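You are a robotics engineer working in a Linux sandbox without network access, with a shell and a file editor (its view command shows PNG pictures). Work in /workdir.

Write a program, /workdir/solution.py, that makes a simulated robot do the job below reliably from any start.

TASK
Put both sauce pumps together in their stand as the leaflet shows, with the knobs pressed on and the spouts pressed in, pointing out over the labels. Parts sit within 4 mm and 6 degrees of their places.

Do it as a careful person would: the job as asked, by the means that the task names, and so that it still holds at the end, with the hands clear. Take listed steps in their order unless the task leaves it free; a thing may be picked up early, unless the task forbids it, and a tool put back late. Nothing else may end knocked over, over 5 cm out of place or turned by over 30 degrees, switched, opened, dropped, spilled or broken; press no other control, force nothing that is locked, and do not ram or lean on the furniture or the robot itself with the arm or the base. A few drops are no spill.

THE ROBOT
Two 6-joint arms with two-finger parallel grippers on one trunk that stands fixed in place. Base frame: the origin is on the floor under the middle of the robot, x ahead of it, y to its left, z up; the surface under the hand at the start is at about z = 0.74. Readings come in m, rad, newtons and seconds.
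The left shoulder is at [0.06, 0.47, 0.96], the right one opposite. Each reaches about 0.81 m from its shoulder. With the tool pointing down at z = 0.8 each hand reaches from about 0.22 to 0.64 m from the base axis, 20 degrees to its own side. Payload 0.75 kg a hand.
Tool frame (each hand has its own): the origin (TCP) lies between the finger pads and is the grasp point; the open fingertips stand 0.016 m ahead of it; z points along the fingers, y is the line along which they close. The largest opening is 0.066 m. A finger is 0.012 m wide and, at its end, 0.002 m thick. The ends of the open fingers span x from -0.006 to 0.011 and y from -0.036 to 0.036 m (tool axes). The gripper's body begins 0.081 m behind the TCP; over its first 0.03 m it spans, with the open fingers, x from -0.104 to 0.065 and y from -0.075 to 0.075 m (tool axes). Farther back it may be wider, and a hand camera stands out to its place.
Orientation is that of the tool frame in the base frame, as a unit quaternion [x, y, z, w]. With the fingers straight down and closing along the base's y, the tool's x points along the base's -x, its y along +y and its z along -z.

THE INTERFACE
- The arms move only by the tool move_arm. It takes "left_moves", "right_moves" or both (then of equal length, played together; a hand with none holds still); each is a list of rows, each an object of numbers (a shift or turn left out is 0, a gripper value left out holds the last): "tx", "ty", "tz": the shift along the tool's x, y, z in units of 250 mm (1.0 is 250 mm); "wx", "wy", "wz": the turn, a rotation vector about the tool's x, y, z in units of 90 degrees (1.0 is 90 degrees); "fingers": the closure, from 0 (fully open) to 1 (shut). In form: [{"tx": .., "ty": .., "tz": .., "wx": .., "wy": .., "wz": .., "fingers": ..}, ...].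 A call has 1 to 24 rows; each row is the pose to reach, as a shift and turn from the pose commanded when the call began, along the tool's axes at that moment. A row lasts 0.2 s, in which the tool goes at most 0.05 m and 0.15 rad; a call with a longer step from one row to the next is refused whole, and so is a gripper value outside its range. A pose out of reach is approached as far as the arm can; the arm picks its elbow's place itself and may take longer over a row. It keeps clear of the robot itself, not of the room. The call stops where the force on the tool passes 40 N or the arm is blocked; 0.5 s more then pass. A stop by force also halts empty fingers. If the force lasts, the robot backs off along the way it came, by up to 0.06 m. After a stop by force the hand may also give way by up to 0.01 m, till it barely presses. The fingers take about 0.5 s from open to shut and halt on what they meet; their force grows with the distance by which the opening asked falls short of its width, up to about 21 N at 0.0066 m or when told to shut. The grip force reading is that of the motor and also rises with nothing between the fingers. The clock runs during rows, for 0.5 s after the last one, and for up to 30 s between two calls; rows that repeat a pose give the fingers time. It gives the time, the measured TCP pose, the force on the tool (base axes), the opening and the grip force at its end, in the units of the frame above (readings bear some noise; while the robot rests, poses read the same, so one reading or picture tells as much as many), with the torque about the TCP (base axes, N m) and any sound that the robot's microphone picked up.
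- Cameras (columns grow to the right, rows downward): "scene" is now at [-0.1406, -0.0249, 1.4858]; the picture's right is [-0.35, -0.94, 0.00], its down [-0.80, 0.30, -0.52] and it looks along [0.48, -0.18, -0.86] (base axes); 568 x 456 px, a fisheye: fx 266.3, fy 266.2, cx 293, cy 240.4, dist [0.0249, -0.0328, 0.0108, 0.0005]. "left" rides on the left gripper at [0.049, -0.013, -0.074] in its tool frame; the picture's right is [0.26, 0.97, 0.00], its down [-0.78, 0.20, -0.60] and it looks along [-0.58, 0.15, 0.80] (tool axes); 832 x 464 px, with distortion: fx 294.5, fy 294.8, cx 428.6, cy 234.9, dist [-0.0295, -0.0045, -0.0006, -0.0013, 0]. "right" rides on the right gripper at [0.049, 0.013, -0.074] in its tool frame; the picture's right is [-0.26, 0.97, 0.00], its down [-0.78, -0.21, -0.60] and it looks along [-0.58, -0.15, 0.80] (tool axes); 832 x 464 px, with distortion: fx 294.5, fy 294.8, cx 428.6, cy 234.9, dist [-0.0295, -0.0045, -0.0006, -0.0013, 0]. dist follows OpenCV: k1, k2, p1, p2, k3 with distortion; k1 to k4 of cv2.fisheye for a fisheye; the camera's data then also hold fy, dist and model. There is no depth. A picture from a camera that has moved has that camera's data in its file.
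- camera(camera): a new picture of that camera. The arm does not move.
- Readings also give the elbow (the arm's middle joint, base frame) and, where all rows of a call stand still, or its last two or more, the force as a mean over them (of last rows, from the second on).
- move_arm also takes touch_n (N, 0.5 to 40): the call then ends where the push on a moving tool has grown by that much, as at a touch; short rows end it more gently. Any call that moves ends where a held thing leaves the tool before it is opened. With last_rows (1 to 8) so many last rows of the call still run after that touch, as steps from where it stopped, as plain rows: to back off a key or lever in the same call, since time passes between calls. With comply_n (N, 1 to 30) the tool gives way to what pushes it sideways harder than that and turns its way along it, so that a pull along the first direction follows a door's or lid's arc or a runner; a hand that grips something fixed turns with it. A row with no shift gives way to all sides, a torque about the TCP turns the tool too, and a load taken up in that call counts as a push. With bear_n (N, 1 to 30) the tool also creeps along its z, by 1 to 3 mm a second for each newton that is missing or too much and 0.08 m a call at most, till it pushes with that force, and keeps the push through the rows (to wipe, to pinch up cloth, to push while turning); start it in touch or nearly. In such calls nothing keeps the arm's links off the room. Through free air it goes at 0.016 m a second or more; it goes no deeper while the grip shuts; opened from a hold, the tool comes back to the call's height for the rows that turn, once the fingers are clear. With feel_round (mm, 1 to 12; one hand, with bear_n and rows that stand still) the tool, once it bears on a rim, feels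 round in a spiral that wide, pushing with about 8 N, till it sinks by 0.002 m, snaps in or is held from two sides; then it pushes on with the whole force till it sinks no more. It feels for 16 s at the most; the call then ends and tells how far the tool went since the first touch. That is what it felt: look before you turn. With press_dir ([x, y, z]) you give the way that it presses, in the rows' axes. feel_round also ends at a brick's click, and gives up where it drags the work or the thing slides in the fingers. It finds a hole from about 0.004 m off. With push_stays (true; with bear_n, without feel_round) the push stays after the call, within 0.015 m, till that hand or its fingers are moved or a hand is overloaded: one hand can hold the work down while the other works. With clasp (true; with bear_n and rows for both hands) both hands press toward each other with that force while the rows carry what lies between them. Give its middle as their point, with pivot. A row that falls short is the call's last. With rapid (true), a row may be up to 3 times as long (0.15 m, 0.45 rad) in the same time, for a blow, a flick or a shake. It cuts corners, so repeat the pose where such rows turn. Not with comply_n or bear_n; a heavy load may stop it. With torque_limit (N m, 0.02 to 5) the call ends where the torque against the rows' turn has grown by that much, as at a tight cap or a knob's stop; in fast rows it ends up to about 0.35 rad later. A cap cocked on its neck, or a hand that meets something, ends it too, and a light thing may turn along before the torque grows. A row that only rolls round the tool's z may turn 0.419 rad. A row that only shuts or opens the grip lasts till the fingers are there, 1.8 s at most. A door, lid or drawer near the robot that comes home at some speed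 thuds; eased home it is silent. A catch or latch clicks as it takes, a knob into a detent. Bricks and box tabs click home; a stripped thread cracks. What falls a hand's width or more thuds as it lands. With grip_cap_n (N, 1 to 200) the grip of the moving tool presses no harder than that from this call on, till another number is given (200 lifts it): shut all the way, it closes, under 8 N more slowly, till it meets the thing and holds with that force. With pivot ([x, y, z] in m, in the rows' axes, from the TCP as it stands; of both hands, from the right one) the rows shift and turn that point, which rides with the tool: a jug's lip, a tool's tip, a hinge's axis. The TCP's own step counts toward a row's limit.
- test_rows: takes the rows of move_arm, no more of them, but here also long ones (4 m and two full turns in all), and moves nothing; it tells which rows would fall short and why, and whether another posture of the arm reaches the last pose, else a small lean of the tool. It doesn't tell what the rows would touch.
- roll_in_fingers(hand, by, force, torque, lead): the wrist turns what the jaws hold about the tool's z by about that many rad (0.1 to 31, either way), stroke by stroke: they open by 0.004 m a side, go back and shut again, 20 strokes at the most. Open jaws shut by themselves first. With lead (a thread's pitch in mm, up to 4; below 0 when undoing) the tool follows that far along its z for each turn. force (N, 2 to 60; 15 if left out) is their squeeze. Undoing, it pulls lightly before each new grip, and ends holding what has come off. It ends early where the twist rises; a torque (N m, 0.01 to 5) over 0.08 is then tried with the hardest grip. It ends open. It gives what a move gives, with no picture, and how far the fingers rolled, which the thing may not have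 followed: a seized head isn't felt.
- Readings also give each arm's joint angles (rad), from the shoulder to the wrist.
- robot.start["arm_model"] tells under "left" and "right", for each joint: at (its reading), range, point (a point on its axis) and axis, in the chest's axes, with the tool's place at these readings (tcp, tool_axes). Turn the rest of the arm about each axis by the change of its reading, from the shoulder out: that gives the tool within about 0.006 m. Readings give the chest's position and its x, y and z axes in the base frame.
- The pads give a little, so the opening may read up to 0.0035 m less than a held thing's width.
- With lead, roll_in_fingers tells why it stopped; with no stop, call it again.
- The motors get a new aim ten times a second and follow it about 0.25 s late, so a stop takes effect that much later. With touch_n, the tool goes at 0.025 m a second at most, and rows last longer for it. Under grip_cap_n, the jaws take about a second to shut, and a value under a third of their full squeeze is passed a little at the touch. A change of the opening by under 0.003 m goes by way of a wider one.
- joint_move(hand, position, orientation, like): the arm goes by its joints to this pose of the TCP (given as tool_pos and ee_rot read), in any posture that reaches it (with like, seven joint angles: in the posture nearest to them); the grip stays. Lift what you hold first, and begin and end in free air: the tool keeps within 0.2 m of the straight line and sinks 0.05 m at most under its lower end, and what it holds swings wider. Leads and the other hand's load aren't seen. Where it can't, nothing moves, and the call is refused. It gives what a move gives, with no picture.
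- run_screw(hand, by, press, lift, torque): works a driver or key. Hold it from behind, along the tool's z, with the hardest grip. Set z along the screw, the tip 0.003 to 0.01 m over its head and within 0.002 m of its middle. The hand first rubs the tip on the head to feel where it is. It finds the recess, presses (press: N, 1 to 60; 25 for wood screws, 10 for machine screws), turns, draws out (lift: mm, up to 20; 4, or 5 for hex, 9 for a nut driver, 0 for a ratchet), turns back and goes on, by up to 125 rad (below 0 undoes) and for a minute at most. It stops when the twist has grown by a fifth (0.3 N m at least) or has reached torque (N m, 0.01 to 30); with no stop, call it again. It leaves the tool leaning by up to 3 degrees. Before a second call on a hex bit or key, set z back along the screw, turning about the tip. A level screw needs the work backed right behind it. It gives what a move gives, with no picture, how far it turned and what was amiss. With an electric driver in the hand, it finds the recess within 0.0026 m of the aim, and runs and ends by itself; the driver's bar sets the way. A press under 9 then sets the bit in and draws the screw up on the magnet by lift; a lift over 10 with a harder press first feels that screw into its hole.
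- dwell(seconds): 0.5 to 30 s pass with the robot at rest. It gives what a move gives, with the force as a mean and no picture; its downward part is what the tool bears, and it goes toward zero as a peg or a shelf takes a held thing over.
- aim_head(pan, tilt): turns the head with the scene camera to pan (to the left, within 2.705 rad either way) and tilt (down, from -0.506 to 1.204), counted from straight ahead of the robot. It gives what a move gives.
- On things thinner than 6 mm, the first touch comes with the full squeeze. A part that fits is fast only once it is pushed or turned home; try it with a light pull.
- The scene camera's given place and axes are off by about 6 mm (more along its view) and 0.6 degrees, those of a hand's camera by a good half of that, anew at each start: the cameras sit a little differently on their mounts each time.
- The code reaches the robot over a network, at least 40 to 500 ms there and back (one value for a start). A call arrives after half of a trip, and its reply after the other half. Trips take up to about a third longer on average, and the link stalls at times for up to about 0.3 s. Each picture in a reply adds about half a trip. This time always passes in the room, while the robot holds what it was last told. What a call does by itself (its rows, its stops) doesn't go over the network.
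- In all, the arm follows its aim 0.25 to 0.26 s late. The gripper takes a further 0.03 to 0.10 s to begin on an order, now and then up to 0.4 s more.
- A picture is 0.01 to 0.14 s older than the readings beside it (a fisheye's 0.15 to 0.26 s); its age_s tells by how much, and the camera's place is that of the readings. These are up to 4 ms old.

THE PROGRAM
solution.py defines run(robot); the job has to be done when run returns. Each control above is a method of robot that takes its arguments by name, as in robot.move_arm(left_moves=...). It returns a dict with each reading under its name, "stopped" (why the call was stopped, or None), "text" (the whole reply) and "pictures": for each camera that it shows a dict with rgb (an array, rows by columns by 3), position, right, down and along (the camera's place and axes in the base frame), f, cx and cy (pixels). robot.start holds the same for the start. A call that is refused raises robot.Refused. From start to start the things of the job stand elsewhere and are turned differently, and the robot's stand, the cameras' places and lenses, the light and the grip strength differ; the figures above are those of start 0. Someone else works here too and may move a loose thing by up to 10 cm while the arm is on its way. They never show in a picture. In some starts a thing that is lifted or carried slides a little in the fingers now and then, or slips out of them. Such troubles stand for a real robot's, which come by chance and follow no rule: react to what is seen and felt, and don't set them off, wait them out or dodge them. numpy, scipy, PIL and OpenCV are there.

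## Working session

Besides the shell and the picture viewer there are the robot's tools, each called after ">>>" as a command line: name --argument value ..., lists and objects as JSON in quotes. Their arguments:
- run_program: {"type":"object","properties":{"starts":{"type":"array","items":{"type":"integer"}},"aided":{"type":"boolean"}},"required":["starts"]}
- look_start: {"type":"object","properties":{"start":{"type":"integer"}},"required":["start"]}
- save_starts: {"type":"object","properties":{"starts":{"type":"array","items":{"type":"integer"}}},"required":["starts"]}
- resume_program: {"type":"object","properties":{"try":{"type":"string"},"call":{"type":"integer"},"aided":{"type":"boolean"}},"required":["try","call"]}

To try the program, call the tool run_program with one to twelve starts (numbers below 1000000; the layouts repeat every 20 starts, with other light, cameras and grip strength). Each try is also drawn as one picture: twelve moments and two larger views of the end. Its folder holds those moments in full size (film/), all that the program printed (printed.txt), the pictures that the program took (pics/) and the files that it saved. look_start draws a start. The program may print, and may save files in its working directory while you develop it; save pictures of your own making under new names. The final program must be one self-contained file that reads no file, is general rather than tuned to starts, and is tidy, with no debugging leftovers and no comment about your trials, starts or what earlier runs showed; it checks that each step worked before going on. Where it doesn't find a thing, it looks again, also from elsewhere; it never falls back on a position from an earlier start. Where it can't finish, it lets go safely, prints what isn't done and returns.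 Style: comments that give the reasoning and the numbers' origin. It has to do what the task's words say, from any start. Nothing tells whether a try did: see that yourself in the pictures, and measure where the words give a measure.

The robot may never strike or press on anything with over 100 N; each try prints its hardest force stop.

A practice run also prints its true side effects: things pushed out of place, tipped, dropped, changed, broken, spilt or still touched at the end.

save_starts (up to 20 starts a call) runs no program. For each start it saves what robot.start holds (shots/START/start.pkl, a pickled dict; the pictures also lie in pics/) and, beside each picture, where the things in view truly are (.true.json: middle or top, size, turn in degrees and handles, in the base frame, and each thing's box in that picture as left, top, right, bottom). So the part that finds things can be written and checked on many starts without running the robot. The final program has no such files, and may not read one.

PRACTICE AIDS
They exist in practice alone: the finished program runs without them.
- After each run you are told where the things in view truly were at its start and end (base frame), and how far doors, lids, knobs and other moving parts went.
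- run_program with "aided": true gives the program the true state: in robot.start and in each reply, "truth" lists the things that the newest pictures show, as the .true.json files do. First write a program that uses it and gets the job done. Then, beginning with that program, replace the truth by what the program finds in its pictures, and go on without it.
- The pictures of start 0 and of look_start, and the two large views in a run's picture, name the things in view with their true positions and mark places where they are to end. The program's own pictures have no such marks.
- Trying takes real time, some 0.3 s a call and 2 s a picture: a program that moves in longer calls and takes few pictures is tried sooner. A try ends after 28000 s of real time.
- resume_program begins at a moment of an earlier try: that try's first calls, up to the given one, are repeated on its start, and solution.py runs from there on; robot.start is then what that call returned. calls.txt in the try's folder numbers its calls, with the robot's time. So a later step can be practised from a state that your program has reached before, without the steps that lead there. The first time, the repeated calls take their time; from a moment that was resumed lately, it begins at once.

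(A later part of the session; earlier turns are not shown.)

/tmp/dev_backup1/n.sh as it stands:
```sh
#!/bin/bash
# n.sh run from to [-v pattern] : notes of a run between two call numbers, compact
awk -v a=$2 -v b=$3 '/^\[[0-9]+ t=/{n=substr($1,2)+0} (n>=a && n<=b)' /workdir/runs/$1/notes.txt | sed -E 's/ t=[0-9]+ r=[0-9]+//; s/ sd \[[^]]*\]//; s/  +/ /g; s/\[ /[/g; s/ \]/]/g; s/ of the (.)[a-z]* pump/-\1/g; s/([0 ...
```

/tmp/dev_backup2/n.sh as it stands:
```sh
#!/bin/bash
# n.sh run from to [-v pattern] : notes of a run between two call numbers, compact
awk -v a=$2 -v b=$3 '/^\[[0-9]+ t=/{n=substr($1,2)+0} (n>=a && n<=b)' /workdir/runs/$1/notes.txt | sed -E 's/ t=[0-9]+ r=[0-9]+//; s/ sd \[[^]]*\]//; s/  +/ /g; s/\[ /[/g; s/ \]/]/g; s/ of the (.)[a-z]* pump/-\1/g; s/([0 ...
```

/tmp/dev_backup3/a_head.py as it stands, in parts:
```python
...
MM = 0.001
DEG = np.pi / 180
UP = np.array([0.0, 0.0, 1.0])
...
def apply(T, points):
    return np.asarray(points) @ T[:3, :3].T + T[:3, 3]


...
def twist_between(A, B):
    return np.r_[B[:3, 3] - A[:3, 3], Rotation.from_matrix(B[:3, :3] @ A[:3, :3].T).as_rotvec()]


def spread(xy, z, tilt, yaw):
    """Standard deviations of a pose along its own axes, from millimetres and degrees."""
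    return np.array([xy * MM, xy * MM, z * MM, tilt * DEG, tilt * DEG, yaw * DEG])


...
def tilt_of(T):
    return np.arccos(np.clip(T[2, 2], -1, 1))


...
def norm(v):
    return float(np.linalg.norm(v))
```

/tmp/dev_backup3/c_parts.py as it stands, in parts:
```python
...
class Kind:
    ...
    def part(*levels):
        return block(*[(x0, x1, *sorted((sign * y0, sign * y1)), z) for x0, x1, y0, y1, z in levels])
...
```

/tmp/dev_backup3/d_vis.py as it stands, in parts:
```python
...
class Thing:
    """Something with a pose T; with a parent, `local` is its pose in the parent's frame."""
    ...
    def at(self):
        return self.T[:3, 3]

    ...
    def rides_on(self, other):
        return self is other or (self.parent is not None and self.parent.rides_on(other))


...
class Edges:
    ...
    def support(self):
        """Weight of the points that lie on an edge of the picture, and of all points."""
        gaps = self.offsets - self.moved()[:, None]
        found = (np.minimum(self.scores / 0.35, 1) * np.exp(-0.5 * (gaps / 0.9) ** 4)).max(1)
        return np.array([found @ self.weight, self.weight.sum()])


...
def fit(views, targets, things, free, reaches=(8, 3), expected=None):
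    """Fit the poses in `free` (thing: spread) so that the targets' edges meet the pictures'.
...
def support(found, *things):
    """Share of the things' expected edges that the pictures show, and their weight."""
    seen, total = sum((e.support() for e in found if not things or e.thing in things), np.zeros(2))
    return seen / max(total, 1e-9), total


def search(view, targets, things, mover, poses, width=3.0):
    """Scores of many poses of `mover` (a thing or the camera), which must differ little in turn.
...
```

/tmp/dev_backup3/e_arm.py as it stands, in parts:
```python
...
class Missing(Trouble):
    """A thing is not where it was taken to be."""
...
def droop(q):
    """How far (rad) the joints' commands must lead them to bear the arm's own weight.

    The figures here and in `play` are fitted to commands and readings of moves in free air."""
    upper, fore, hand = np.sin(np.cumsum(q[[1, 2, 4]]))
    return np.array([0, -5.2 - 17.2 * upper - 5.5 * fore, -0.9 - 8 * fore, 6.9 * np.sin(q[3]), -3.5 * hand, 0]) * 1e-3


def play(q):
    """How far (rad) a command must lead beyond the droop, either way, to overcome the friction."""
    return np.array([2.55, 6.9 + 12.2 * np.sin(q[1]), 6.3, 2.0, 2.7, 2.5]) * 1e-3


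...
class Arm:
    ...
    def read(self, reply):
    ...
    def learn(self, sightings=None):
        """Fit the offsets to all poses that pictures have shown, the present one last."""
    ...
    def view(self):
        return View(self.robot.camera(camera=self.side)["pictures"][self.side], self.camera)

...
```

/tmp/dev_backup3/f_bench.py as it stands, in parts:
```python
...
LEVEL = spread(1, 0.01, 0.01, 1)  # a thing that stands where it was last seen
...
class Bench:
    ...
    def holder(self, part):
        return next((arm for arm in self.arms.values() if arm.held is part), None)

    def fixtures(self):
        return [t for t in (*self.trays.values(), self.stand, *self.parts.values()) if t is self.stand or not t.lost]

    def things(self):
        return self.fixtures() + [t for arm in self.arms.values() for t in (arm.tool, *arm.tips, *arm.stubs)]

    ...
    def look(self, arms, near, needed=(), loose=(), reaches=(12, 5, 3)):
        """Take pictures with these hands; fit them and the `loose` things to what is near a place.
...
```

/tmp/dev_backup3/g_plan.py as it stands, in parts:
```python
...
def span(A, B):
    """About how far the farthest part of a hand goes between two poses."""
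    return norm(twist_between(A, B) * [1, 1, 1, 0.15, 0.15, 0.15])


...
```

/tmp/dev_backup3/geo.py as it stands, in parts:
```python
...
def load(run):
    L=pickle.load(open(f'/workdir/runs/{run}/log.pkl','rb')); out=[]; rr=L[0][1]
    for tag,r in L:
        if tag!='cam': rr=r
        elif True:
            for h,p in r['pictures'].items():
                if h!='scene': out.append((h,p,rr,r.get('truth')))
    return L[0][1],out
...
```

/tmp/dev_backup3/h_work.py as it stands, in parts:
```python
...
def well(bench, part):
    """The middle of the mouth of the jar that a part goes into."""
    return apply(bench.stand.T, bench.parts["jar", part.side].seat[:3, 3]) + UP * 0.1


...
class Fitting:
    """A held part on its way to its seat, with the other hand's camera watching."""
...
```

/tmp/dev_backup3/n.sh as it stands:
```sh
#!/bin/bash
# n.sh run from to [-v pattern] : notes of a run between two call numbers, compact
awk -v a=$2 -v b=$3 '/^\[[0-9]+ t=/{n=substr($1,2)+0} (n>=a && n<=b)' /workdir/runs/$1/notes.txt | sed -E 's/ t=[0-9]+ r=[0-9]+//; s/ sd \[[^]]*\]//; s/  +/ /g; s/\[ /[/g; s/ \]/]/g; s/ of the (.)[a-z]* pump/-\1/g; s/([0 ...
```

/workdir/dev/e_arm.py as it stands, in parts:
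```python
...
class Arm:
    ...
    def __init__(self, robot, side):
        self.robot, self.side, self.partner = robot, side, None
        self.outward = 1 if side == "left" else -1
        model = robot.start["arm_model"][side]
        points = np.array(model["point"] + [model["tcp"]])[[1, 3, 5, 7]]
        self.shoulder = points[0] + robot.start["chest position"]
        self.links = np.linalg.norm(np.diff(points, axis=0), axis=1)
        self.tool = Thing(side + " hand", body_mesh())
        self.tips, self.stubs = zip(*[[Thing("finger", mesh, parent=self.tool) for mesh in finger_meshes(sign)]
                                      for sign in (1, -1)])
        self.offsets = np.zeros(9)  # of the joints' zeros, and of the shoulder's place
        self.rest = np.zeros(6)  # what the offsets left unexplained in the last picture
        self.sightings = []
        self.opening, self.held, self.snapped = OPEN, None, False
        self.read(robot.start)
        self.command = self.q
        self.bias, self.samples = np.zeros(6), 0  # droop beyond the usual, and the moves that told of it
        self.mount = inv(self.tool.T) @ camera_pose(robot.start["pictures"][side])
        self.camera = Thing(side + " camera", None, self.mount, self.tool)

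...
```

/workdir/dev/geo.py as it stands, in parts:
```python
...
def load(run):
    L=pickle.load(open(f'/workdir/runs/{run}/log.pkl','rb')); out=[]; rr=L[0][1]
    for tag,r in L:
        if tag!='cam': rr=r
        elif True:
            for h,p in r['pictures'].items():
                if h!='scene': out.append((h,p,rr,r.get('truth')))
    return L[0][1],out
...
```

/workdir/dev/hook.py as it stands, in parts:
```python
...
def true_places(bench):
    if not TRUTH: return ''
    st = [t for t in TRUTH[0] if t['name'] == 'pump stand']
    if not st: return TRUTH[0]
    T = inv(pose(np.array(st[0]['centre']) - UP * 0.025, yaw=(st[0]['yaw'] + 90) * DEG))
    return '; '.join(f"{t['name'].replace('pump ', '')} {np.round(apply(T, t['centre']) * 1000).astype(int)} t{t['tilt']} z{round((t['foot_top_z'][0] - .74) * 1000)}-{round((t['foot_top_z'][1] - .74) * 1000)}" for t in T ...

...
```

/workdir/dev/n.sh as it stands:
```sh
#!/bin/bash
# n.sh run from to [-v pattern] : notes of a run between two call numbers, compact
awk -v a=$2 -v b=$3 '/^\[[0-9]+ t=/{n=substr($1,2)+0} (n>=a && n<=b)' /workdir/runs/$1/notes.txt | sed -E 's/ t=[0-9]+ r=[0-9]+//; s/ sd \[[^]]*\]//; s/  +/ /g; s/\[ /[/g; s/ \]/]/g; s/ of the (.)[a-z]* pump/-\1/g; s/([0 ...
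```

```bash
cd /workdir/dev; cat > /tmp/rp.py <<'E'
"""replay of the looks of a run with the present Bench.look: rp.py tag run..."""
import pickle,glob,sys,re,time,os
for f in sorted(glob.glob('/workdir/dev/[a-h]_*.py')): exec(open(f).read())
np.set_printoptions(precision=1, suppress=True, linewidth=220)
def note(*a):
    if os.environ.get('V'): print(*a)
def show(*a): pass
def dump_look(*a): pass
CALLS=[0]
def tw(v): return np.r_[np.asarray(v[:3]) / MM, np.asarray(v[3:]) / DEG]
if os.environ.get('X'): exec(open(os.environ['X']).read())
class R:
    def camera(s,camera): return {'pictures':{camera:s.pics[camera]}}
def replay(run,last=9999):
    st=pickle.load(open(sorted(glob.glob(f'/workdir/runs/{run}/state*.pkl'))[0],'rb')); r=R(); r.start=st['start']
    L=pickle.load(open(f'/workdir/runs/{run}/log.pkl','rb')); b=Bench(r)
    names={t.name:t for t in b.fixtures()}
    for n,(p,local,more) in st['things'].items(): names[n].parent=names.get(p); names[n].local=local; vars(names[n]).update(more)
    for s,d in st['arms'].items():
        a=b.arms[s]; a.camera.local=d.pop('cam'); vars(a).update(d); a.read(a.reply)
    notes=open(f'/workdir/runs/{run}/notes.txt').read(); m=re.search(r'\[(\d+) [^\]]*\] push ',notes); end=min(last,int(m.group(1)) if m else 9999)
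    out=[]; fresh=None; truths={}
    for c,name,k,rep in L:
        if c<=st['calls']: continue
        if c>end: break
        if 'left_tool_pos' in rep:
            truths={}
            for a in b.arms.values():
                T=a.tool.T; a.read(rep); a.rest=a.rest*np.exp(-(norm(twist_between(T,a.tool.T)*[1,1,1,.2,.2,.2])/0.15)**2); a.read(rep)
        for t in rep.get('truth',[]):
            if 'centre' in t: truths[(t['name'],tuple(t['centre']))]=t
        f=f'/workdir/runs/{run}/look{c:04d}.pkl'
        if not os.path.exists(f): continue
        rec,vs=pickle.load(open(f,'rb')); r.pics={rec[i][0].split()[0]:p for i,p in vs}; arms=[b.arms[s] for s in r.pics]
        held=None; freed=[]; present={x[0] for x in rec}
        for p in b.parts.values(): p.lost=p.name not in present
        for a in b.arms.values(): a.held=None
        for n,pi,local,before in rec:
            if ' of the ' not in n: continue
            p=names[n]; pn=None if pi is None else rec[pi][0]
            if pn=='grip':
                held=p; g=rec[pi]; arm=b.arms[rec[g[1]][0].split()[0]]; arm.held=p; p.done=False
                if p.parent is None or p.parent.name!='grip' or not np.allclose(p.local,local): p.parent=Thing('grip',None,g[3] if g[3] is not None else g[2],arm.tool); p.local=local
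            elif pn==p.base.name:
                if p.parent is not p.base: p.parent=p.base; p.local=p.seat; fresh=p
                elif p is not fresh: p.done=True
            else:
                p.parent=names.get(pn); p.local=local if before is None else before; p.done=False
                if before is not None: freed.append(p)
        standfree=[x[3] for x in rec if x[0]=='stand'][0] is not None
        try:
            if held is not None and len(arms)==2:
                F=Fitting(b,b.holder(held),0); gate=held.gates[0]; t0=b.holder(held).tool.T; F.look(gate)
                mid=apply(held.T,held.mesh.middle); cands=[t for t in truths.values() if t['name'].split()[-1]==held.kind]; S=[t for t in truths.values() if t['name']=='pump stand']
                if cands and S:
                    t=min(cands,key=lambda t:norm(t['centre']-mid)); err=(mid-b.stand.at-UP*0.025)-(np.array(t['centre'])-S[0]['centre'])
                    out.append((c,held.kind,err/MM,np.degrees(tilt_of(held.T))-t['tilt'],tw(twist_between(t0,b.holder(held).tool.T)),(b.stand.at+UP*.025-S[0]['centre'])/MM))
                    if os.environ.get('V'): print(c,out[-1])
            elif freed: b.look(arms,freed[0].at,[freed[0]],{freed[0]:LEVEL})
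            elif fresh is not None and standfree and len(arms)==2:
                mid=well(b,fresh); b.look(arms,mid,[b.stand,fresh],{fresh:spread(1.5,2,2,2 if fresh.facts.turns else 0.01),b.stand:LEVEL}); fresh.done=True; fresh=None
            elif fresh is not None and fresh.facts.drop and held is None:
                b.look(arms,fresh.gates[0].at(),[b.stand]); fresh.done=True; fresh=None
            else: b.look(arms,arms[0].tool.at*[1,1,0]+UP*.76)
        except Missing as e: out.append((c,'missing '+e.thing.name,None))
    return out
if __name__=='__main__':
    for run in sys.argv[2:]:
        t=time.time(); out=replay(run,int(os.environ.get('LAST',9999))); pickle.dump(out,open(f'/tmp/rp_{sys.argv[1]}_{run}.pkl','wb'))
        ok=[o for o in out if o[2] is not None]; e=np.array([o[2] for o in ok]); lat=np.linalg.norm(e[:,:2],axis=1)
        print(sys.argv[1],run,len(ok),'lat rms %.2f'%np.sqrt((lat**2).mean()),'z rms %.2f'%np.sqrt((e[:,2]**2).mean()),'>2:',[f'{o[0]}{o[1][:3]}:{l:.1f}' for o,l in zip(ok,lat) if l>2],[o[:2] for o in out if o[2] is None],round(time.time()-t),flush=True)
E
export OMP_NUM_THREADS=1; (python /tmp/rp.py A 018_start11 > /tmp/a1.txt 2>&1 &) ; python /tmp/rp.py A 018_start20; sleep 20; cat /tmp/a1.txt
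```

```text
A 018_start20 56 lat rms 1.36 z rms 0.75 >2: ['186bal:2.0', '261spr:2.1', '382lid:5.3', '388lid:3.8', '451spo:2.6', '454spo:2.0'] [] 146
```

```bash
cat /tmp/a1.txt; cat > /tmp/vB.py <<'E'
def look(self, arms, near, needed=(), loose=(), reaches=(12, 5, 3)):
    self.views, loose = [arm.view() for arm in arms], dict(loose)
    targets = [t for t in self.fixtures() if norm(apply(t.T, t.mesh.middle) - near) < 0.1 + t.mesh.radius]
    anchor = needed[0].root if needed else None
    if anchor in self.trays.values():
        targets = [t for t in targets if t.root is anchor or t in needed]
    elif anchor is self.stand:
        targets = [t for t in targets if t.root is anchor or t in needed] + list(self.trays.values())
        loose = {self.stand: STANDSD} | loose
    if TIPS: targets += [t for arm in arms for t in arm.tips if arm.held is not None]
    seated = [part for part in self.parts.values() if part.done and part in targets]
    free = {arm.tool: HANDSD(arm) for arm in arms} | {t: t.facts.slack for t in seated} | loose
    before = {thing: thing.local for thing in free}
    found, doubt = fit(self.views, targets, self.things(), free, reaches, {t: t.seat for t in seated})
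    for thing in needed:
        share, weight = support(found, thing, *[t for t in targets if t.rides_on(thing)])
        if (share * weight + 1) / (weight + 2) < (0.36 if thing is self.stand else 0.22):
            for moved, local in before.items():
                moved.local = local
            raise Missing(thing)
    for arm in arms:
        arm.learn()
Bench.look=look
STANDSD=LEVEL; TIPS=False
HANDSD=lambda arm: spread(3, 3, 0.8, 0.8)
E
export OMP_NUM_THREADS=1; (X=/tmp/vB.py python /tmp/rp.py B 018_start11 > /tmp/a1.txt 2>&1 &) ; X=/tmp/vB.py python /tmp/rp.py B 018_start20; sleep 60; cat /tmp/a1.txt
```

```text
B 018_start20 56 lat rms 1.13 z rms 0.74 >2: ['43jar:2.3', '46jar:2.1', '186bal:2.3', '258spr:2.3', '261spr:3.3', '267spr:2.2'] [] 175
B 018_start11 77 lat rms 0.91 z rms 0.57 >2: ['267spr:2.0'] [] 223
:2.2', '383lid:3.5'] [(481, 'missing lid of the yellow pump')] 197
```

```bash
cat > /tmp/rpc.py <<'E'
import pickle,sys,numpy as np
np.set_printoptions(precision=1, suppress=True, linewidth=220)
run=sys.argv[1]; D=[{o[0]:o for o in pickle.load(open(f'/tmp/rp_{t}_018_start{run}.pkl','rb')) if o[2] is not None} for t in sys.argv[2:]]
for c in D[0]: print(c,D[0][c][1][:4],*[f"| {d[c][2]} t{d[c][3]:.0f} st{d[c][5][:2]}" if c in d else '-' for d in D])
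E
python /tmp/rpc.py 20 A B | sed 's/  */ /g'
```

```text
43 jar | [0.7 1.6 0.2] t1 st[-17.4 -4.4] | [ 0.6 2.2 -1.2] t1 st[-16.3 -2.6]
46 jar | [1.2 1.5 0.5] t-1 st[-17.4 -4.4] | [ 1. 1.8 -0.7] t-1 st[-16.5 -1.1]
54 jar | [-0. -0.3 -0.6] t0 st[-17.4 -4.4] | [ 0. -0.4 -0.5] t0 st[-17.3 -1.8]
72 jar | [0.3 0.4 1.1] t1 st[-17.7 -3.8] | [0.3 0. 0.2] t0 st[-16.4 -3. ]
75 jar | [ 0.7 -0.3 0.1] t0 st[-17.7 -3.8] | [ 0.8 -0.5 -0.4] t0 st[-16.6 -2.9]
83 jar | [-0.2 0.1 -0.9] t0 st[-17.7 -3.8] | [-0.3 0.3 -1.5] t1 st[-16.4 -1.7]
101 barr | [0.9 0.2 0.7] t1 st[-17.8 -0.9] | [0.9 0.1 0.7] t1 st[-15.8 -2.8]
104 barr | [0.4 0.4 0.7] t0 st[-17.8 -0.9] | [0.4 0.2 0.5] t0 st[-15.4 -3.5]
110 barr | [0.1 0.7 0.8] t0 st[-17.8 -0.9] | [0.4 1.1 0.5] t0 st[-15. -3.8]
115 barr | [ 0.1 1.7 -0.1] t0 st[-17.8 -0.9] | [ 0.5 1.4 -0.3] t0 st[-15.1 -4.7]
122 barr | [-0.7 1.2 0.2] t1 st[-17.8 -0.9] | [-0.4 -0. 0.3] t1 st[-15. -4.3]
140 barr | [-0.5 0.1 0.2] t-0 st[-17.5 -1.4] | [-0.1 -0.4 0.3] t0 st[-15.5 -2.6]
143 barr | [-0.5 0.1 -0.2] t1 st[-17.5 -1.4] | [-0.1 -0.3 -0.5] t0 st[-15.6 -2.7]
149 barr | [-0.5 0.1 -0. ] t0 st[-17.5 -1.4] | [ 0. -0.3 -0.2] t0 st[-15.8 -2.5]
154 barr | [-0.7 -0.6 0.7] t0 st[-17.5 -1.4] | [-0.4 -0.4 0.6] t1 st[-15.5 -2. ]
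160 barr | [-0.6 0.4 0.3] t1 st[-17.5 -1.4] | [-0.4 0.7 0.2] t1 st[-15.6 -1.4]
178 ball | [0.8 1. 0.6] t1 st[-17.1 -1.3] | [0.8 0.5 0.2] t1 st[-15.8 -2.4]
181 ball | [ 1.6 0.3 -0.2] t0 st[-17.1 -1.3] | [ 1.8 0.1 -0.4] t0 st[-15.6 -3.2]
186 ball | [ 1.9 -0.5 -1.3] t1 st[-17.1 -1.3] | [ 2.1 -1. -1.7] t0 st[-15.6 -3.4]
202 ball | [-0.3 -0.5 0.2] t1 st[-17.1 -1.3] | [ 0. -0.4 -0. ] t1 st[-13.4 -0.4]
205 ball | [ 0.4 -0.2 -0.3] t1 st[-17.1 -1.3] | [0.6 0. 0.2] t2 st[-12.1 0.3]
209 ball | [ 0.7 0.1 -1. ] t-0 st[-17.1 -1.3] | [ 0.8 0.4 -1.6] t-0 st[-11.5 0.6]
212 ball | [0.4 0.3 0.2] t-1 st[-17.1 -1.3] | [ 0.7 0.7 -0.7] t-0 st[-11. 0.5]
217 ball | [ 0.3 0.5 -0.1] t-1 st[-17.1 -1.3] | [ 0.6 0.6 -0.2] t-1 st[-10.8 0.5]
233 spri | [0.4 0.9 2. ] t2 st[-17.1 -1.3] | [0.8 0.3 1.6] t3 st[-14.2 -2. ]
236 spri | [0.3 0.9 0.1] t0 st[-17.1 -1.3] | [0.5 1.3 1.6] t-1 st[-14.1 -3. ]
242 spri | [ 0.6 0.8 -1. ] t-1 st[-17.1 -1.3] | [0.9 1. 0.1] t6 st[-13.6 -3.8]
258 spri | [ 0.4 0.4 -0.1] t-0 st[-17.1 -1.3] | [ 0.9 2.1 -0.5] t-0 st[-13.8 0.2]
261 spri | [1.4 1.6 0.5] t-1 st[-17.1 -1.3] | [1.7 2.9 0. ] t-1 st[-13.3 0.8]
267 spri | [0.5 0.9 1. ] t-1 st[-17.1 -1.3] | [ 0.8 2. -0.3] t0 st[-13.1 1.1]
284 pist | [-0. 0.1 1. ] t-0 st[-17.1 -1.3] | [ 0.2 -0.2 0.2] t-0 st[-14.8 -1.6]
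287 pist | [-0.7 -0.6 1. ] t-0 st[-17.1 -1.3] | [-0.3 -0.9 0.4] t-0 st[-14.7 -2.2]
294 pist | [-0.1 0.5 0.6] t-0 st[-17.1 -1.3] | [-0.2 0.4 0.4] t-0 st[-15.1 -2. ]
315 pist | [0.4 0.3 0.7] t-0 st[-18. -2.2] | [-0.3 0.6 0.6] t-1 st[-17.2 -0.2]
318 pist | [-0. -0.4 0.7] t-1 st[-18. -2.2] | [-0.2 0.1 0.7] t-0 st[-17.2 0.2]
325 pist | [-1. 0.2 0.7] t-0 st[-18. -2.2] | [-0.9 0.5 0.8] t-0 st[-17.2 0.1]
343 lid | [-0.1 -0.1 1.1] t0 st[-17.8 -0.7] | [0.2 0. 1.1] t0 st[-15.7 -3.2]
346 lid | [ 0.3 -1. 0.6] t0 st[-17.8 -0.7] | [ 0.5 -1. 0.6] t0 st[-15.7 -3.9]
352 lid | [ 0.5 -0.5 1.1] t-1 st[-17.8 -0.7] | [ 0.7 -0.8 1. ] t-1 st[-15.5 -4.2]
356 lid | [-0.5 -0.7 0. ] t-1 st[-17.8 -0.7] | [-0.2 -0.7 -0. ] t-1 st[-15.2 -4.1]
362 lid | [ 0.2 -1.1 -0.5] t1 st[-17.8 -0.7] | [ 0.3 -0.8 -0.5] t1 st[-14.8 -4.4]
379 lid | [-1. 0.3 0.9] t1 st[-18.4 -2.7] | [ 0.5 0.3 -0.3] t0 st[-15. -0.8]
382 lid | [-5. -1.9 2.1] t0 st[-18.4 -2.7] | [ 0.2 -0.1 0. ] t-0 st[-14. 0.2]
388 lid | [0.1 3.8 1.6] t-5 st[-18.4 -2.7] | [0.7 1.7 0.8] t-5 st[-13. 0.2]
391 lid | [-0.5 1.7 1.4] t1 st[-18.4 -2.7] | [0.3 0.5 0.4] t1 st[-13. 0.1]
397 lid | [-0.8 0.8 0.3] t-0 st[-18.4 -2.7] | [ 0.4 0.3 -0.7] t-0 st[-12.9 0.2]
401 lid | [-0.5 0.4 0.7] t0 st[-18.4 -2.7] | [-0.4 0.3 0. ] t0 st[-12.7 0.4]
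407 lid | [-0.9 0.8 -0.1] t0 st[-18.4 -2.7] | [-0.6 0.5 -0.9] t0 st[-12.7 0.5]
425 spou | [-0.4 0.4 0.1] t1 st[-18.3 -1.2] | [-0.5 -0.1 0.1] t0 st[-16.2 -3.2]
428 spou | [ 0.4 -0. 0.1] t0 st[-18.3 -1.2] | [ 0.1 -0.4 0.1] t0 st[-16.4 -3.8]
451 spou | [-1.9 1.7 0. ] t0 st[-18.6 -2.9] | [-1.7 0.5 -0.4] t0 st[-15.9 -0.8]
454 spou | [-1. 1.7 -0.1] t0 st[-18.6 -2.9] | [-0.7 0.5 -0.6] t0 st[-15.9 0.4]
477 knob | [-0.2 0.1 0.2] t0 st[-18.2 -0.5] | [-0.2 -0.5 -1.3] t0 st[-15.1 -1.3]
480 knob | [-0.4 0.7 0. ] t0 st[-18.2 -0.5] | [ 0. -0. -1.7] t1 st[-14.7 -1.9]
503 knob | [ 0.1 0.1 -0.2] t0 st[-18.3 -2.2] | [-0.4 0. -0.3] t1 st[-17.7 -0. ]
506 knob | [-0. -0.3 0. ] t0 st[-18.3 -2.2] | [-0.5 -0.1 0.1] t0 st[-17.8 0.3]
```

```bash
cat > /tmp/vC.py <<'E'
def look(self, arms, near, needed=(), loose=(), reaches=(12, 5, 3)):
    self.views, loose = [arm.view() for arm in arms], dict(loose)
    targets = [t for t in self.fixtures() if norm(apply(t.T, t.mesh.middle) - near) < 0.1 + t.mesh.radius]
    anchor = needed[0].root if needed else None
    keep={}
    if anchor in (self.stand, *self.trays.values()) and anchor not in loose:
        targets = [t for t in targets if t.root is anchor or t in needed]
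        if anchor is self.stand and 'C' in VAR:
            targets += list(self.trays.values())
            loose |= {t: spread(1.5,0.7,0.15,0.3) for t in self.trays.values()}; keep={t:t.local for t in self.trays.values()}
    if 'T' in VAR: targets += [t for arm in arms for t in arm.tips if arm.held is not None]
    seated = [part for part in self.parts.values() if part.done and part in targets]
    free = {arm.tool: HANDSD(arm) for arm in arms} | {t: t.facts.slack for t in seated} | loose
    before = {thing: thing.local for thing in free}
    found, doubt = fit(self.views, targets, self.things(), free, reaches, {t: t.seat for t in seated})
    for t,l in keep.items(): t.local=l
    for thing in needed:
        share, weight = support(found, thing, *[t for t in targets if t.rides_on(thing)])
        if (share * weight + 1) / (weight + 2) < (0.36 if thing is self.stand else 0.22):
            for moved, local in before.items():
                moved.local = local
            raise Missing(thing)
    for arm in arms:
        arm.learn()
Bench.look=look
VAR=sys.argv[1]
def HANDSD(arm):
    if 'D' not in VAR: return spread(3, 3, 0.8, 0.8)
    return spread(3, 3, 0.8, 0.8)*min(1,0.25+span(arm.sightings[-1][1],arm.tool.T)/0.2)
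E
export OMP_NUM_THREADS=1; cat > /tmp/par.sh <<'E'
#!/bin/bash
# par.sh Xfile "variants" "runs"
export OMP_NUM_THREADS=1
for v in $2; do for r in $3; do echo "$v 018_start$r"; done; done | X=$1 xargs -P2 -L1 python /tmp/rp.py
E
chmod +x /tmp/par.sh; /tmp/par.sh /tmp/vC.py "D C CD CDT" "11 20" > /tmp/p1.txt 2>&1; cat /tmp/p1.txt
```

```text
Still running in the background as job /tmp/bash_jobs.1000/f9acf6018105 (pid 7480).
```

```bash
cd /workdir/dev; F='hand \[|needed|  all|truth|File|raise|\^\^|Traceback|self\.|return|Fitting|grip \[|run_path|^$'; ./n.sh 018_start15 440 478 "$F" | cut -c1-120; echo; ./n.sh 018_start15 690 730 "$F" | cut -c1-120
```

```text
[442] seen [-0.3 -2.2 24.3] [0.7 0.6 -0.0] pad [0.2 -0.1 64.0]
[443] down 0.0 [2.1 0.5 0.1] [3.7 -7.7 -1.3]
[445] seen [3.1 1.3 7.4] [0.1 -0.5 -0.] pad [0.3 -0.2 64.0]
[446] down 7.2 [3.5 0.9 7.2] [-2.4 5.8 2.8]
[447] down 0.0 [5.5 -0.6 6.8] [1.8 -2.3 9.9]
[450] seen [6.2 1.0 0.0] [2.0 -2.3 -0.0] pad [-0.1 -0.0 63.9]
[451] down 0.0 [3.5 0.4 0.4] [3.8 -6.5 -0.1]
[453] seen [6.8 1.4 7.7] [-0.2 0.9 0.0] pad [0.1 -0.1 63.9]
[454] down 7.4 [3.2 1.9 7.7] [3.6 -7.5 0.]
[455] down 0.0 [4.2 0.8 7.8] [-0.3 1.5 5.9]
[458] seen [8.7 2.8 0.2] [0.6 -1.6 0.0] pad [0.0 -0.1 63.9]
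[459] down 0.0 [3.8 1.3 3.8] [2.4 -4.5 -1.3]
[461] seen [5.1 1.2 10.3] [-0.7 -0.4 -0.] pad [0.0 -0.1 63.9]
[462] down 11.5 [3.1 1.9 11.3] [-3.8 5.6 -0.7]
[463] down 5.8 [3.2 2.6 6.9] [-0.1 3.3 4.]
[464] down 0.0 [4.3 0.9 7.3] [-3. 5.9 5.4]
[467] seen [7.6 1.4 0.4] [-0.3 -2.0 0.] pad [0.4 -0.2 63.8]
[468] down 0.0 [2.3 1.4 -0.9] [-3.6 6.1 -1.]
[470] seen [2.3 2.1 6.1] [0.7 0.1 -0.] pad [0.2 -0.1 63.8]
[471] down 6.6 [3.4 2.1 7.] [3. -6.9 -0.2]
[472] down 0.0 [4.3 0.6 7.0] [-1.3 3.1 6.9]
[475] seen [7.0 1.6 0.1] [0.3 -1.4 0.0] pad [0.2 -0.2 63.8]
[475] TROUBLE 0 the piston-y does not enter the barrel-y
[475] all 
[478] ===== piston-y
[478] plan left lean 42.0 [-1.0 0.9 0.8 0.0 0.6 -0.] [-1.0 0.9 0.9 0.3 0.5 -0.5]

[690] reach [0.5 -0.1 1.3]
[690] at grasp [0.5 -0.1 1.3 -0.1 0.2 0.2]
[691] gap 0.0304 moved [0.5 -0.5 1.4 -0.1 0.2 0.3]
[692] lifted, gap 0.0301
[696] seen [0.9 -1.6 19.2] [2.3 3.1 -0.0] pad [-5.1 -0.1 28.0]
[697] down 0.0 [2.2 -0.8 -2.1] [1.8 -7.2 -1.2]
[699] seen [2.6 -0.6 5.2] [0.4 -0.5 -0.] pad [-5.1 -0.1 28.0]
[700] down 6.1 [2.5 -1.0 12.4] [1.8 -4.5 -0.3]
[701] down 0.0 [3.6 -1.4 7.3] [0.9 -1.3 6.7]
[704] seen [5.7 -1.1 1.8] [-0.0 -1.9 0.0] pad [-5.1 -0.1 28.0]
[705] down 0.0 [0.9 -0.7 0.1] [-0.4 0.4 -2.9]
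[707] seen [1.0 -0.6 7.0] [0.3 -0.1 -0.] pad [-5.1 -0.1 28.0]
[708] down 7.0 [2.3 -0.8 14.2] [0.2 -2. -0.1]
[709] down 0.0 [2.7 -1.1 7.3] [-1.4 1.6 6.]
[712] seen [3.7 -1.2 2.4] [0.2 -1.2 0.] pad [-5.2 -0.1 28.0]
[713] down 0.0 [0.7 -0.5 -1.2] [3.2 -7.2 -2.4]
[715] seen [1.2 -0.2 5.8] [0.5 -0.3 -0.0] pad [-5.1 -0.1 28.0]
[716] down 6.4 [1.3 0.1 10.4] [0.9 -2.3 0.7]
[717] down 0.0 [2.7 -1.1 7.6] [-0.5 2.7 6.7]
[720] seen [4.4 -1.2 1.8] [-0.0 -1.6 0.0] pad [-5.2 -0.1 28.0]
[721] down 0.0 [1.1 -1.0 -0.9] [0.5 -0.9 -2.1]
[723] seen [1.1 -0.7 6.3] [0.4 -0.4 -0.] pad [-5.2 -0.1 28.0]
[724] down 6.6 [2.0 0.5 11.0] [1.7 -3. 0.6]
[725] down 0.0 [3.8 -0.5 7.6] [-2. 4.3 8.7]
[728] seen [6.5 -0.1 3.3] [0.2 -1.7 0.] pad [-5.2 -0.1 28.0]
[728] TROUBLE 2 the knob-y does not enter the piston-y
[728] all 
```

```bash
cd /workdir/dev; cat > /tmp/c4.py <<'E'
import pickle,sys,numpy as np,glob
for f in sorted(glob.glob('/workdir/dev/[a-e]_*.py')): exec(open(f).read())
np.set_printoptions(precision=0, suppress=True, linewidth=220)
D=pickle.load(open('/tmp/chain018.pkl','rb'))
for e in D['018_start'+sys.argv[1]][sys.argv[2]]:
    if int(sys.argv[3])<=e['c']<=int(sys.argv[4]):
        print(e['c'],len(e['path'])-1,'dcmd',(e['cmd']-e['path'][0])*1000,'dq',(e['q']-e['q0'])*1000,'lead',(e['cmd']-e['q']-droop(e['q']))*1000,'F',e['F'])
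print('play',play(e['q'])*1000)
E
python /tmp/c4.py 15 left 692 726 | sed 's/\. */ /g; s/  */ /g';  python /tmp/c4.py 15 left 436 472 | sed 's/\. */ /g; s/  */ /g'; cat /tmp/p1.txt
```

```text
692 7 dcmd [ -1 -144 -75 -0 199 -9 ] dq [ -2 -126 -79 0 204 -5 ] lead [ 2 -3 7 -5 -5 1 ] F [-0 -1 -2 ]
694 20 dcmd [-613 27 -43 713 -698 -909 ] dq [-613 8 -66 715 -685 -905 ] lead [ 2 17 30 -11 -16 -3 ] F [ 1 -1 2 ]
697 4 dcmd [ -14 -47 112 179 -93 -186 ] dq [ -9 -16 118 174 -99 -183 ] lead [ -3 -14 24 -7 -10 -7 ] F [ 2 -7 -1 ]
700 3 dcmd [ 4 9 9 13 -12 -20 ] dq [ -0 -2 7 15 -8 -19 ] lead [ 1 -3 27 -9 -14 -8 ] F [ 2 -4 -0 ]
701 4 dcmd [ -0 41 7 14 -9 -18 ] dq [ -0 7 11 35 -15 -38 ] lead [ 1 31 23 -30 -8 11 ] F [ 1 -1 7 ]
702 3 dcmd [ -0 -17 -19 24 6 -9 ] dq [ 0 1 -4 6 5 7 ] lead [ 1 14 7 -12 -7 -5 ] F [-0 1 -0 ]
705 3 dcmd [ 0 -32 -15 -67 24 63 ] dq [ 0 -11 -15 -71 21 62 ] lead [ 1 -7 7 -8 -3 -4 ] F [-0 0 -3 ]
708 3 dcmd [ 0 22 27 25 -21 -30 ] dq [ -0 -1 10 32 -11 -35 ] lead [ 1 16 23 -15 -13 1 ] F [ 0 -2 -0 ]
709 4 dcmd [ -0 26 8 16 -11 -21 ] dq [ 1 8 10 18 -15 -15 ] lead [ -0 34 22 -17 -8 -5 ] F [-1 2 6 ]
710 3 dcmd [ 1 -19 -18 11 7 8 ] dq [ 0 -0 -5 -4 4 13 ] lead [ 1 15 9 -3 -5 -11 ] F [-1 3 -1 ]
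713 3 dcmd [ 4 -33 6 -48 11 43 ] dq [ 0 -10 -1 -34 8 31 ] lead [ 4 -8 16 -16 -3 1 ] F [ 3 -7 -2 ]
716 3 dcmd [ -4 23 15 27 -22 -32 ] dq [ 0 -2 16 24 -14 -30 ] lead [ 0 16 15 -13 -11 -1 ] F [ 1 -2 1 ]
717 4 dcmd [ 0 25 8 16 -10 -20 ] dq [ 0 7 3 28 -13 -24 ] lead [ 0 34 20 -25 -8 4 ] F [-0 3 7 ]
718 3 dcmd [ 0 -20 -16 19 6 -1 ] dq [-1 1 -1 12 1 -2 ] lead [ 1 14 5 -18 -3 5 ] F [-1 2 -0 ]
721 3 dcmd [ -1 -31 -13 -53 18 50 ] dq [ 1 -7 -15 -62 17 59 ] lead [ -0 -10 7 -9 -1 -5 ] F [ 0 -1 -2 ]
724 3 dcmd [ 5 24 24 17 -22 -23 ] dq [ 2 -2 15 19 -13 -25 ] lead [ 3 17 16 -12 -11 -3 ] F [ 2 -3 1 ]
725 4 dcmd [ -2 25 8 16 -10 -20 ] dq [ 0 10 -1 27 -8 -23 ] lead [ 1 32 24 -22 -14 0 ] F [-2 4 9 ]
726 3 dcmd [ 0 -18 -21 16 12 2 ] dq [-0 1 -7 6 8 7 ] lead [ 1 14 11 -12 -10 -5 ] F [-1 5 -1 ]
play [3 9 6 2 3 2 ]
437 4 dcmd [ -0 58 -49 9 -12 -10 ] dq [ 0 54 -42 12 -22 -10 ] lead [ 2 32 7 3 -3 8 ] F [-2 1 2 ]
438 2 dcmd [ 0 -19 4 0 2 -5 ] dq [ 1 1 -2 -7 3 7 ] lead [ 1 12 13 10 -4 -4 ] F [-1 0 -0 ]
439 6 dcmd [ 1 -70 -26 2 76 -4 ] dq [ -1 -58 -3 6 60 -11 ] lead [ 3 -0 -10 7 12 4 ] F [ 0 -1 -3 ]
440 19 dcmd [-536 -110 -18 21 179 -36 ] dq [-538 -134 -43 41 192 -40 ] lead [ 5 22 16 -13 -1 8 ] F [-4 6 -1 ]
443 4 dcmd [ 2 -42 97 14 -99 4 ] dq [ 2 -11 86 14 -92 -0 ] lead [ 5 -9 27 -13 -9 13 ] F [ 4 -8 -1 ]
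446 3 dcmd [-7 45 2 3 -8 -8 ] dq [ 1 12 -0 3 -8 1 ] lead [ -3 24 29 -13 -9 4 ] F [-2 6 3 ]
447 3 dcmd [ 0 7 12 -0 -18 1 ] dq [ 1 1 7 1 -26 6 ] lead [ -4 30 33 -14 -1 -1 ] F [ 2 -2 10 ]
448 3 dcmd [ 7 -18 -20 16 -1 6 ] dq [ 0 -2 3 13 -1 -7 ] lead [ 3 13 10 -12 -1 11 ] F [-0 -1 -1 ]
451 3 dcmd [ 15 -43 37 -70 -14 32 ] dq [ 14 -20 16 -65 -6 29 ] lead [ 3 -11 31 -16 -9 15 ] F [ 4 -6 -0 ]
454 4 dcmd [-22 -2 31 59 -35 -47 ] dq [-15 -8 40 51 -38 -41 ] lead [-3 -5 21 -9 -6 9 ] F [ 4 -8 0 ]
455 3 dcmd [ -0 42 11 -5 -18 6 ] dq [ -1 1 1 7 -11 5 ] lead [ -3 35 31 -20 -13 10 ] F [-0 2 6 ]
456 3 dcmd [ 5 -23 -18 21 12 -6 ] dq [ 3 -0 3 13 -4 -5 ] lead [ -0 12 10 -12 3 9 ] F [ 0 -1 -1 ]
459 3 dcmd [ -3 -29 -7 -26 19 5 ] dq [ 0 -18 0 -25 11 3 ] lead [ -3 1 3 -13 11 11 ] F [ 2 -4 -1 ]
462 3 dcmd [ -6 38 -2 28 -0 -25 ] dq [ -5 11 -8 19 12 -11 ] lead [-4 28 8 -4 -1 -3 ] F [-4 6 -1 ]
463 3 dcmd [ -0 6 21 -4 -20 0 ] dq [ -0 -1 19 6 -23 -4 ] lead [ -4 34 11 -14 2 1 ] F [-0 3 4 ]
464 3 dcmd [ -0 6 1 -0 -14 3 ] dq [-1 5 -7 7 -5 -5 ] lead [ -3 35 20 -22 -8 9 ] F [-3 6 5 ]
465 3 dcmd [ 5 -23 -7 23 6 -5 ] dq [-0 -0 2 6 -2 1 ] lead [ 3 12 11 -5 1 4 ] F [ 3 -5 0 ]
468 3 dcmd [ -5 18 -41 -28 59 10 ] dq [ -1 5 -42 -19 66 3 ] lead [ -1 25 12 -14 -6 11 ] F [-4 6 -1 ]
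471 3 dcmd [ -2 -31 37 15 -39 -15 ] dq [ -1 1 23 15 -31 -9 ] lead [ -3 -7 26 -14 -14 6 ] F [ 3 -7 -0 ]
472 3 dcmd [ -0 41 10 -2 -16 5 ] dq [ 0 -3 14 -1 -32 4 ] lead [ -3 36 22 -15 2 7 ] F [-1 3 7 ]
play [3 9 6 2 3 2 ]
D 018_start20 56 lat rms 1.14 z rms 0.68 >2: ['46jar:2.1', '186bal:2.4', '261spr:2.8', '388lid:2.1', '451spo:2.6'] [] 147
D 018_start11 76 lat rms 0.91 z rms 0.64 >2: ['267spr:2.2', '273spr:2.6'] [(481, 'missing lid of the yellow pump')] 194
C 018_start20 55 lat rms 1.03 z rms 0.79 >2: ['186bal:2.2', '261spr:2.9'] [(388, 'missing lid of the yellow pump')] 165
C 018_start11 77 lat rms 0.98 z rms 0.56 >2: ['267spr:2.0'] [] 226
CD 018_start20 55 lat rms 0.95 z rms 0.85 >2: ['186bal:2.1', '261spr:2.5'] [(388, 'missing lid of the yellow pump')] 141
CD 018_start11 76 lat rms 0.97 z rms 0.60 >2: ['273spr:2.1'] [(484, 'missing lid of the yellow pump')] 196
```

```bash
cd /workdir/dev; cat > /tmp/c5.py <<'E'
import pickle,sys,numpy as np,glob
for f in sorted(glob.glob('/workdir/dev/[a-e]_*.py')): exec(open(f).read())
np.set_printoptions(precision=1, suppress=True, linewidth=220)
D=pickle.load(open('/tmp/chain018.pkl','rb'))
ALL={j:[] for j in range(6)}
for run in D:
  for side in D[run]:
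    E=D[run][side]; r=[]; s0=[]; s1=[]; bb=[]
    lastreset=0
    for j in range(6):
        X=[];y=[];seg=0;segs=[]
        for e in E:
            seg+=e['reset']
            p=e['path']; d=p[-1][j]-p[max(0,len(p)-4)][j]; dq=(e['q']-e['q0'])[j]
            if abs(dq)>0.012 and np.sign(d)==np.sign(dq) and abs(e['F'][2])<3 and np.abs(e['F']).max()<9 and e['tool'][2]>0.8:
                X.append(np.sign(dq)*play(e['q'])[j]); y.append((e['cmd']-e['q']-droop(e['q']))[j]); segs.append(seg); ALL[j].append((run,side,seg,np.sign(dq),y[-1],e['q'],e['c']))
        X=np.array(X);y=np.array(y);S=(np.array(segs)[:,None]==np.unique(segs))*1.
        b=np.linalg.lstsq(np.c_[X,S],y,rcond=None)[0]; r.append(b[0]); s1.append((y-np.c_[X,S]@b).std()*1000); bb.append(b[1+S.sum(0).argmax()]*1000)
        b=np.linalg.lstsq(S,y-X,rcond=None)[0]; s0.append((y-X-S@b).std()*1000)
    print(run[4:],side[0],'play x',np.array(r),'bias',np.array(bb).round().astype(int),'sd',np.array(s0),'->',np.array(s1))
pickle.dump(ALL,open('/tmp/all5.pkl','wb'))
E
python /tmp/c5.py | sed 's/  */ /g'; tail -2 /tmp/p1.txt
```

```text
start10 l play x [ 0.1 1. 1.1 -0.6 1. -0.1] bias [ 3 16 -1 -21 4 9] sd [ 3.3 3.8 6.6 11.8 5.2 9.5] -> [ 2.5 3.7 6.5 11.3 5.2 9.2]
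start10 r play x [0.9 1. 1.2 1.2 1.4 1.3] bias [-1 11 11 0 -4 -4] sd [2.2 3.1 6.4 6.8 5.4 5.3] -> [2.1 3. 6.3 6.8 5.2 5.2]
start11 l play x [0.6 1. 1. 1.5 1.2 1.6] bias [ 0 0 1 -2 -1 1] sd [2.7 3.5 6.3 4.7 4.5 5.3] -> [2.5 3.5 6.3 4.6 4.4 5.1]
start11 r play x [0.8 1. 1.2 1.2 1.3 1.2] bias [ 0 0 1 1 -2 0] sd [2.6 2.8 5.9 3.5 5.2 5.1] -> [2.5 2.8 5.8 3.5 5.1 5.1]
start12 l play x [0.6 1.1 1.2 0.1 0.9 0.4] bias [-1 -1 0 1 0 -2] sd [2.6 3. 4.9 5.4 4.7 5.9] -> [2.5 2.9 4.8 5.2 4.7 5.6]
start12 r play x [0.9 1. 1.2 0.5 1.4 1.1] bias [-1 1 -2 0 1 0] sd [2.6 2.6 4.3 5.2 4.7 4.8] -> [2.6 2.6 4.1 5.1 4.5 4.8]
start13 l play x [0.9 0.9 1. 1.2 1. 1.1] bias [ 0 1 0 0 -1 -1] sd [2.4 3.1 5.4 4.1 5.3 4.9] -> [2.4 2.9 5.4 4. 5.3 4.9]
start13 r play x [0.7 0.9 1.1 0.9 1.3 1.2] bias [-1 2 1 0 -1 0] sd [2.1 2.7 3.7 4.5 4.1 5.5] -> [1.9 2.6 3.7 4.5 4. 5.5]
start14 l play x [0.6 1. 1.2 0.7 1.4 0.5] bias [2 1 0 0 0 1] sd [2.6 3.5 6.6 3.7 6.1 5.1] -> [2.4 3.5 6.5 3.6 6. 4.9]
start14 r play x [0.7 0.9 1. 0.9 0.9 0.6] bias [-1 1 -1 0 1 0] sd [2.5 2.7 4.6 4.8 4.7 4.8] -> [2.4 2.6 4.6 4.8 4.7 4.7]
start15 l play x [ 0.7 1. 0.9 -0.1 1.2 0.5] bias [ 3 12 15 -7 -5 6] sd [2.4 4.8 8.9 8.8 6.2 6.6] -> [2.3 4.8 8.9 8.6 6.2 6.5]
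start15 r play x [ 0.2 1. 0.8 -2.1 0.3 -0.9] bias [-2 18 1 19 4 -7] sd [ 4.2 4.4 8.7 12.7 6.7 12. ] -> [ 3.7 4.4 8.6 11.2 6.5 11. ]
start16 l play x [1. 0.9 1. 0.8 1. 1.4] bias [ 1 2 -2 0 1 -1] sd [2.4 3.9 6.8 5.8 5.2 7. ] -> [2.4 3.7 6.8 5.8 5.2 6.9]
start16 r play x [0.5 1. 1.3 0.5 1.5 1.2] bias [-1 1 -1 -1 0 0] sd [2.8 2.8 5.4 5.5 5.2 6.1] -> [2.5 2.7 5.1 5.4 4.9 6. ]
start17 l play x [ 0.6 1. 0.5 -0.1 0.8 0.6] bias [ 1 1 -2 1 1 -1] sd [2.7 3.8 8.7 3.9 6.7 4.7] -> [2.5 3.7 8.1 3.2 6.7 4.6]
start17 r play x [0.5 0.9 0.9 0.9 1.6 0.6] bias [-1 2 -1 1 1 -1] sd [2.6 3.4 7.1 3.3 5.1 4.4] -> [2.3 3.3 7.1 3.3 4.9 4.3]
start18 l play x [0.8 0.9 1.1 1.4 1.4 1.1] bias [ 1 3 -4 0 3 -1] sd [2.3 3.5 6.7 4. 5.3 5.3] -> [2.3 3.4 6.7 3.9 5.2 5.3]
start18 r play x [0.9 1. 1. 0.6 1. 1.1] bias [-1 -1 1 0 2 0] sd [3.2 3.2 6. 3.8 4.6 5.2] -> [3.1 3.2 6. 3.7 4.6 5.2]
start19 l play x [0.8 1. 1. 1.3 1.4 1.7] bias [0 0 0 0 0 0] sd [2.7 3.6 5.8 3.8 5.6 4.6] -> [2.6 3.6 5.8 3.8 5.5 4.3]
start19 r play x [1. 1. 1.2 1.3 1.2 1.5] bias [-1 2 -2 0 1 -1] sd [2.6 3.7 7. 4.3 4.9 4.8] -> [2.6 3.7 6.9 4.3 4.9 4.7]
start20 l play x [0.9 1. 1. 1.6 1.1 1.5] bias [ 1 0 1 2 1 -1] sd [2.5 3. 6.2 5.3 4.9 6.4] -> [2.5 3. 6.2 5.1 4.9 6.3]
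start20 r play x [0.5 1. 1.2 1.1 1.2 0.8] bias [0 1 0 0 0 0] sd [2.7 3.4 6. 4.1 4.7 4.9] -> [2.3 3.4 5.9 4.1 4.6 4.9]
start21 l play x [0.7 1. 1.1 1.5 1.5 1.6] bias [ 0 0 0 0 -1 -1] sd [2.9 2.4 5.7 4.1 5.1 4.9] -> [2.8 2.4 5.6 4. 4.9 4.7]
start21 r play x [0.8 1. 0.8 1.4 1. 1. ] bias [-1 2 -2 0 2 0] sd [2.8 2.9 4.6 4.4 4.5 5.7] -> [2.8 2.9 4.4 4.4 4.5 5.7]
CD 018_start20 55 lat rms 0.95 z rms 0.85 >2: ['186bal:2.1', '261spr:2.5'] [(388, 'missing lid of the yellow pump')] 141
CD 018_start11 76 lat rms 0.97 z rms 0.60 >2: ['273spr:2.1'] [(484, 'missing lid of the yellow pump')] 196
```

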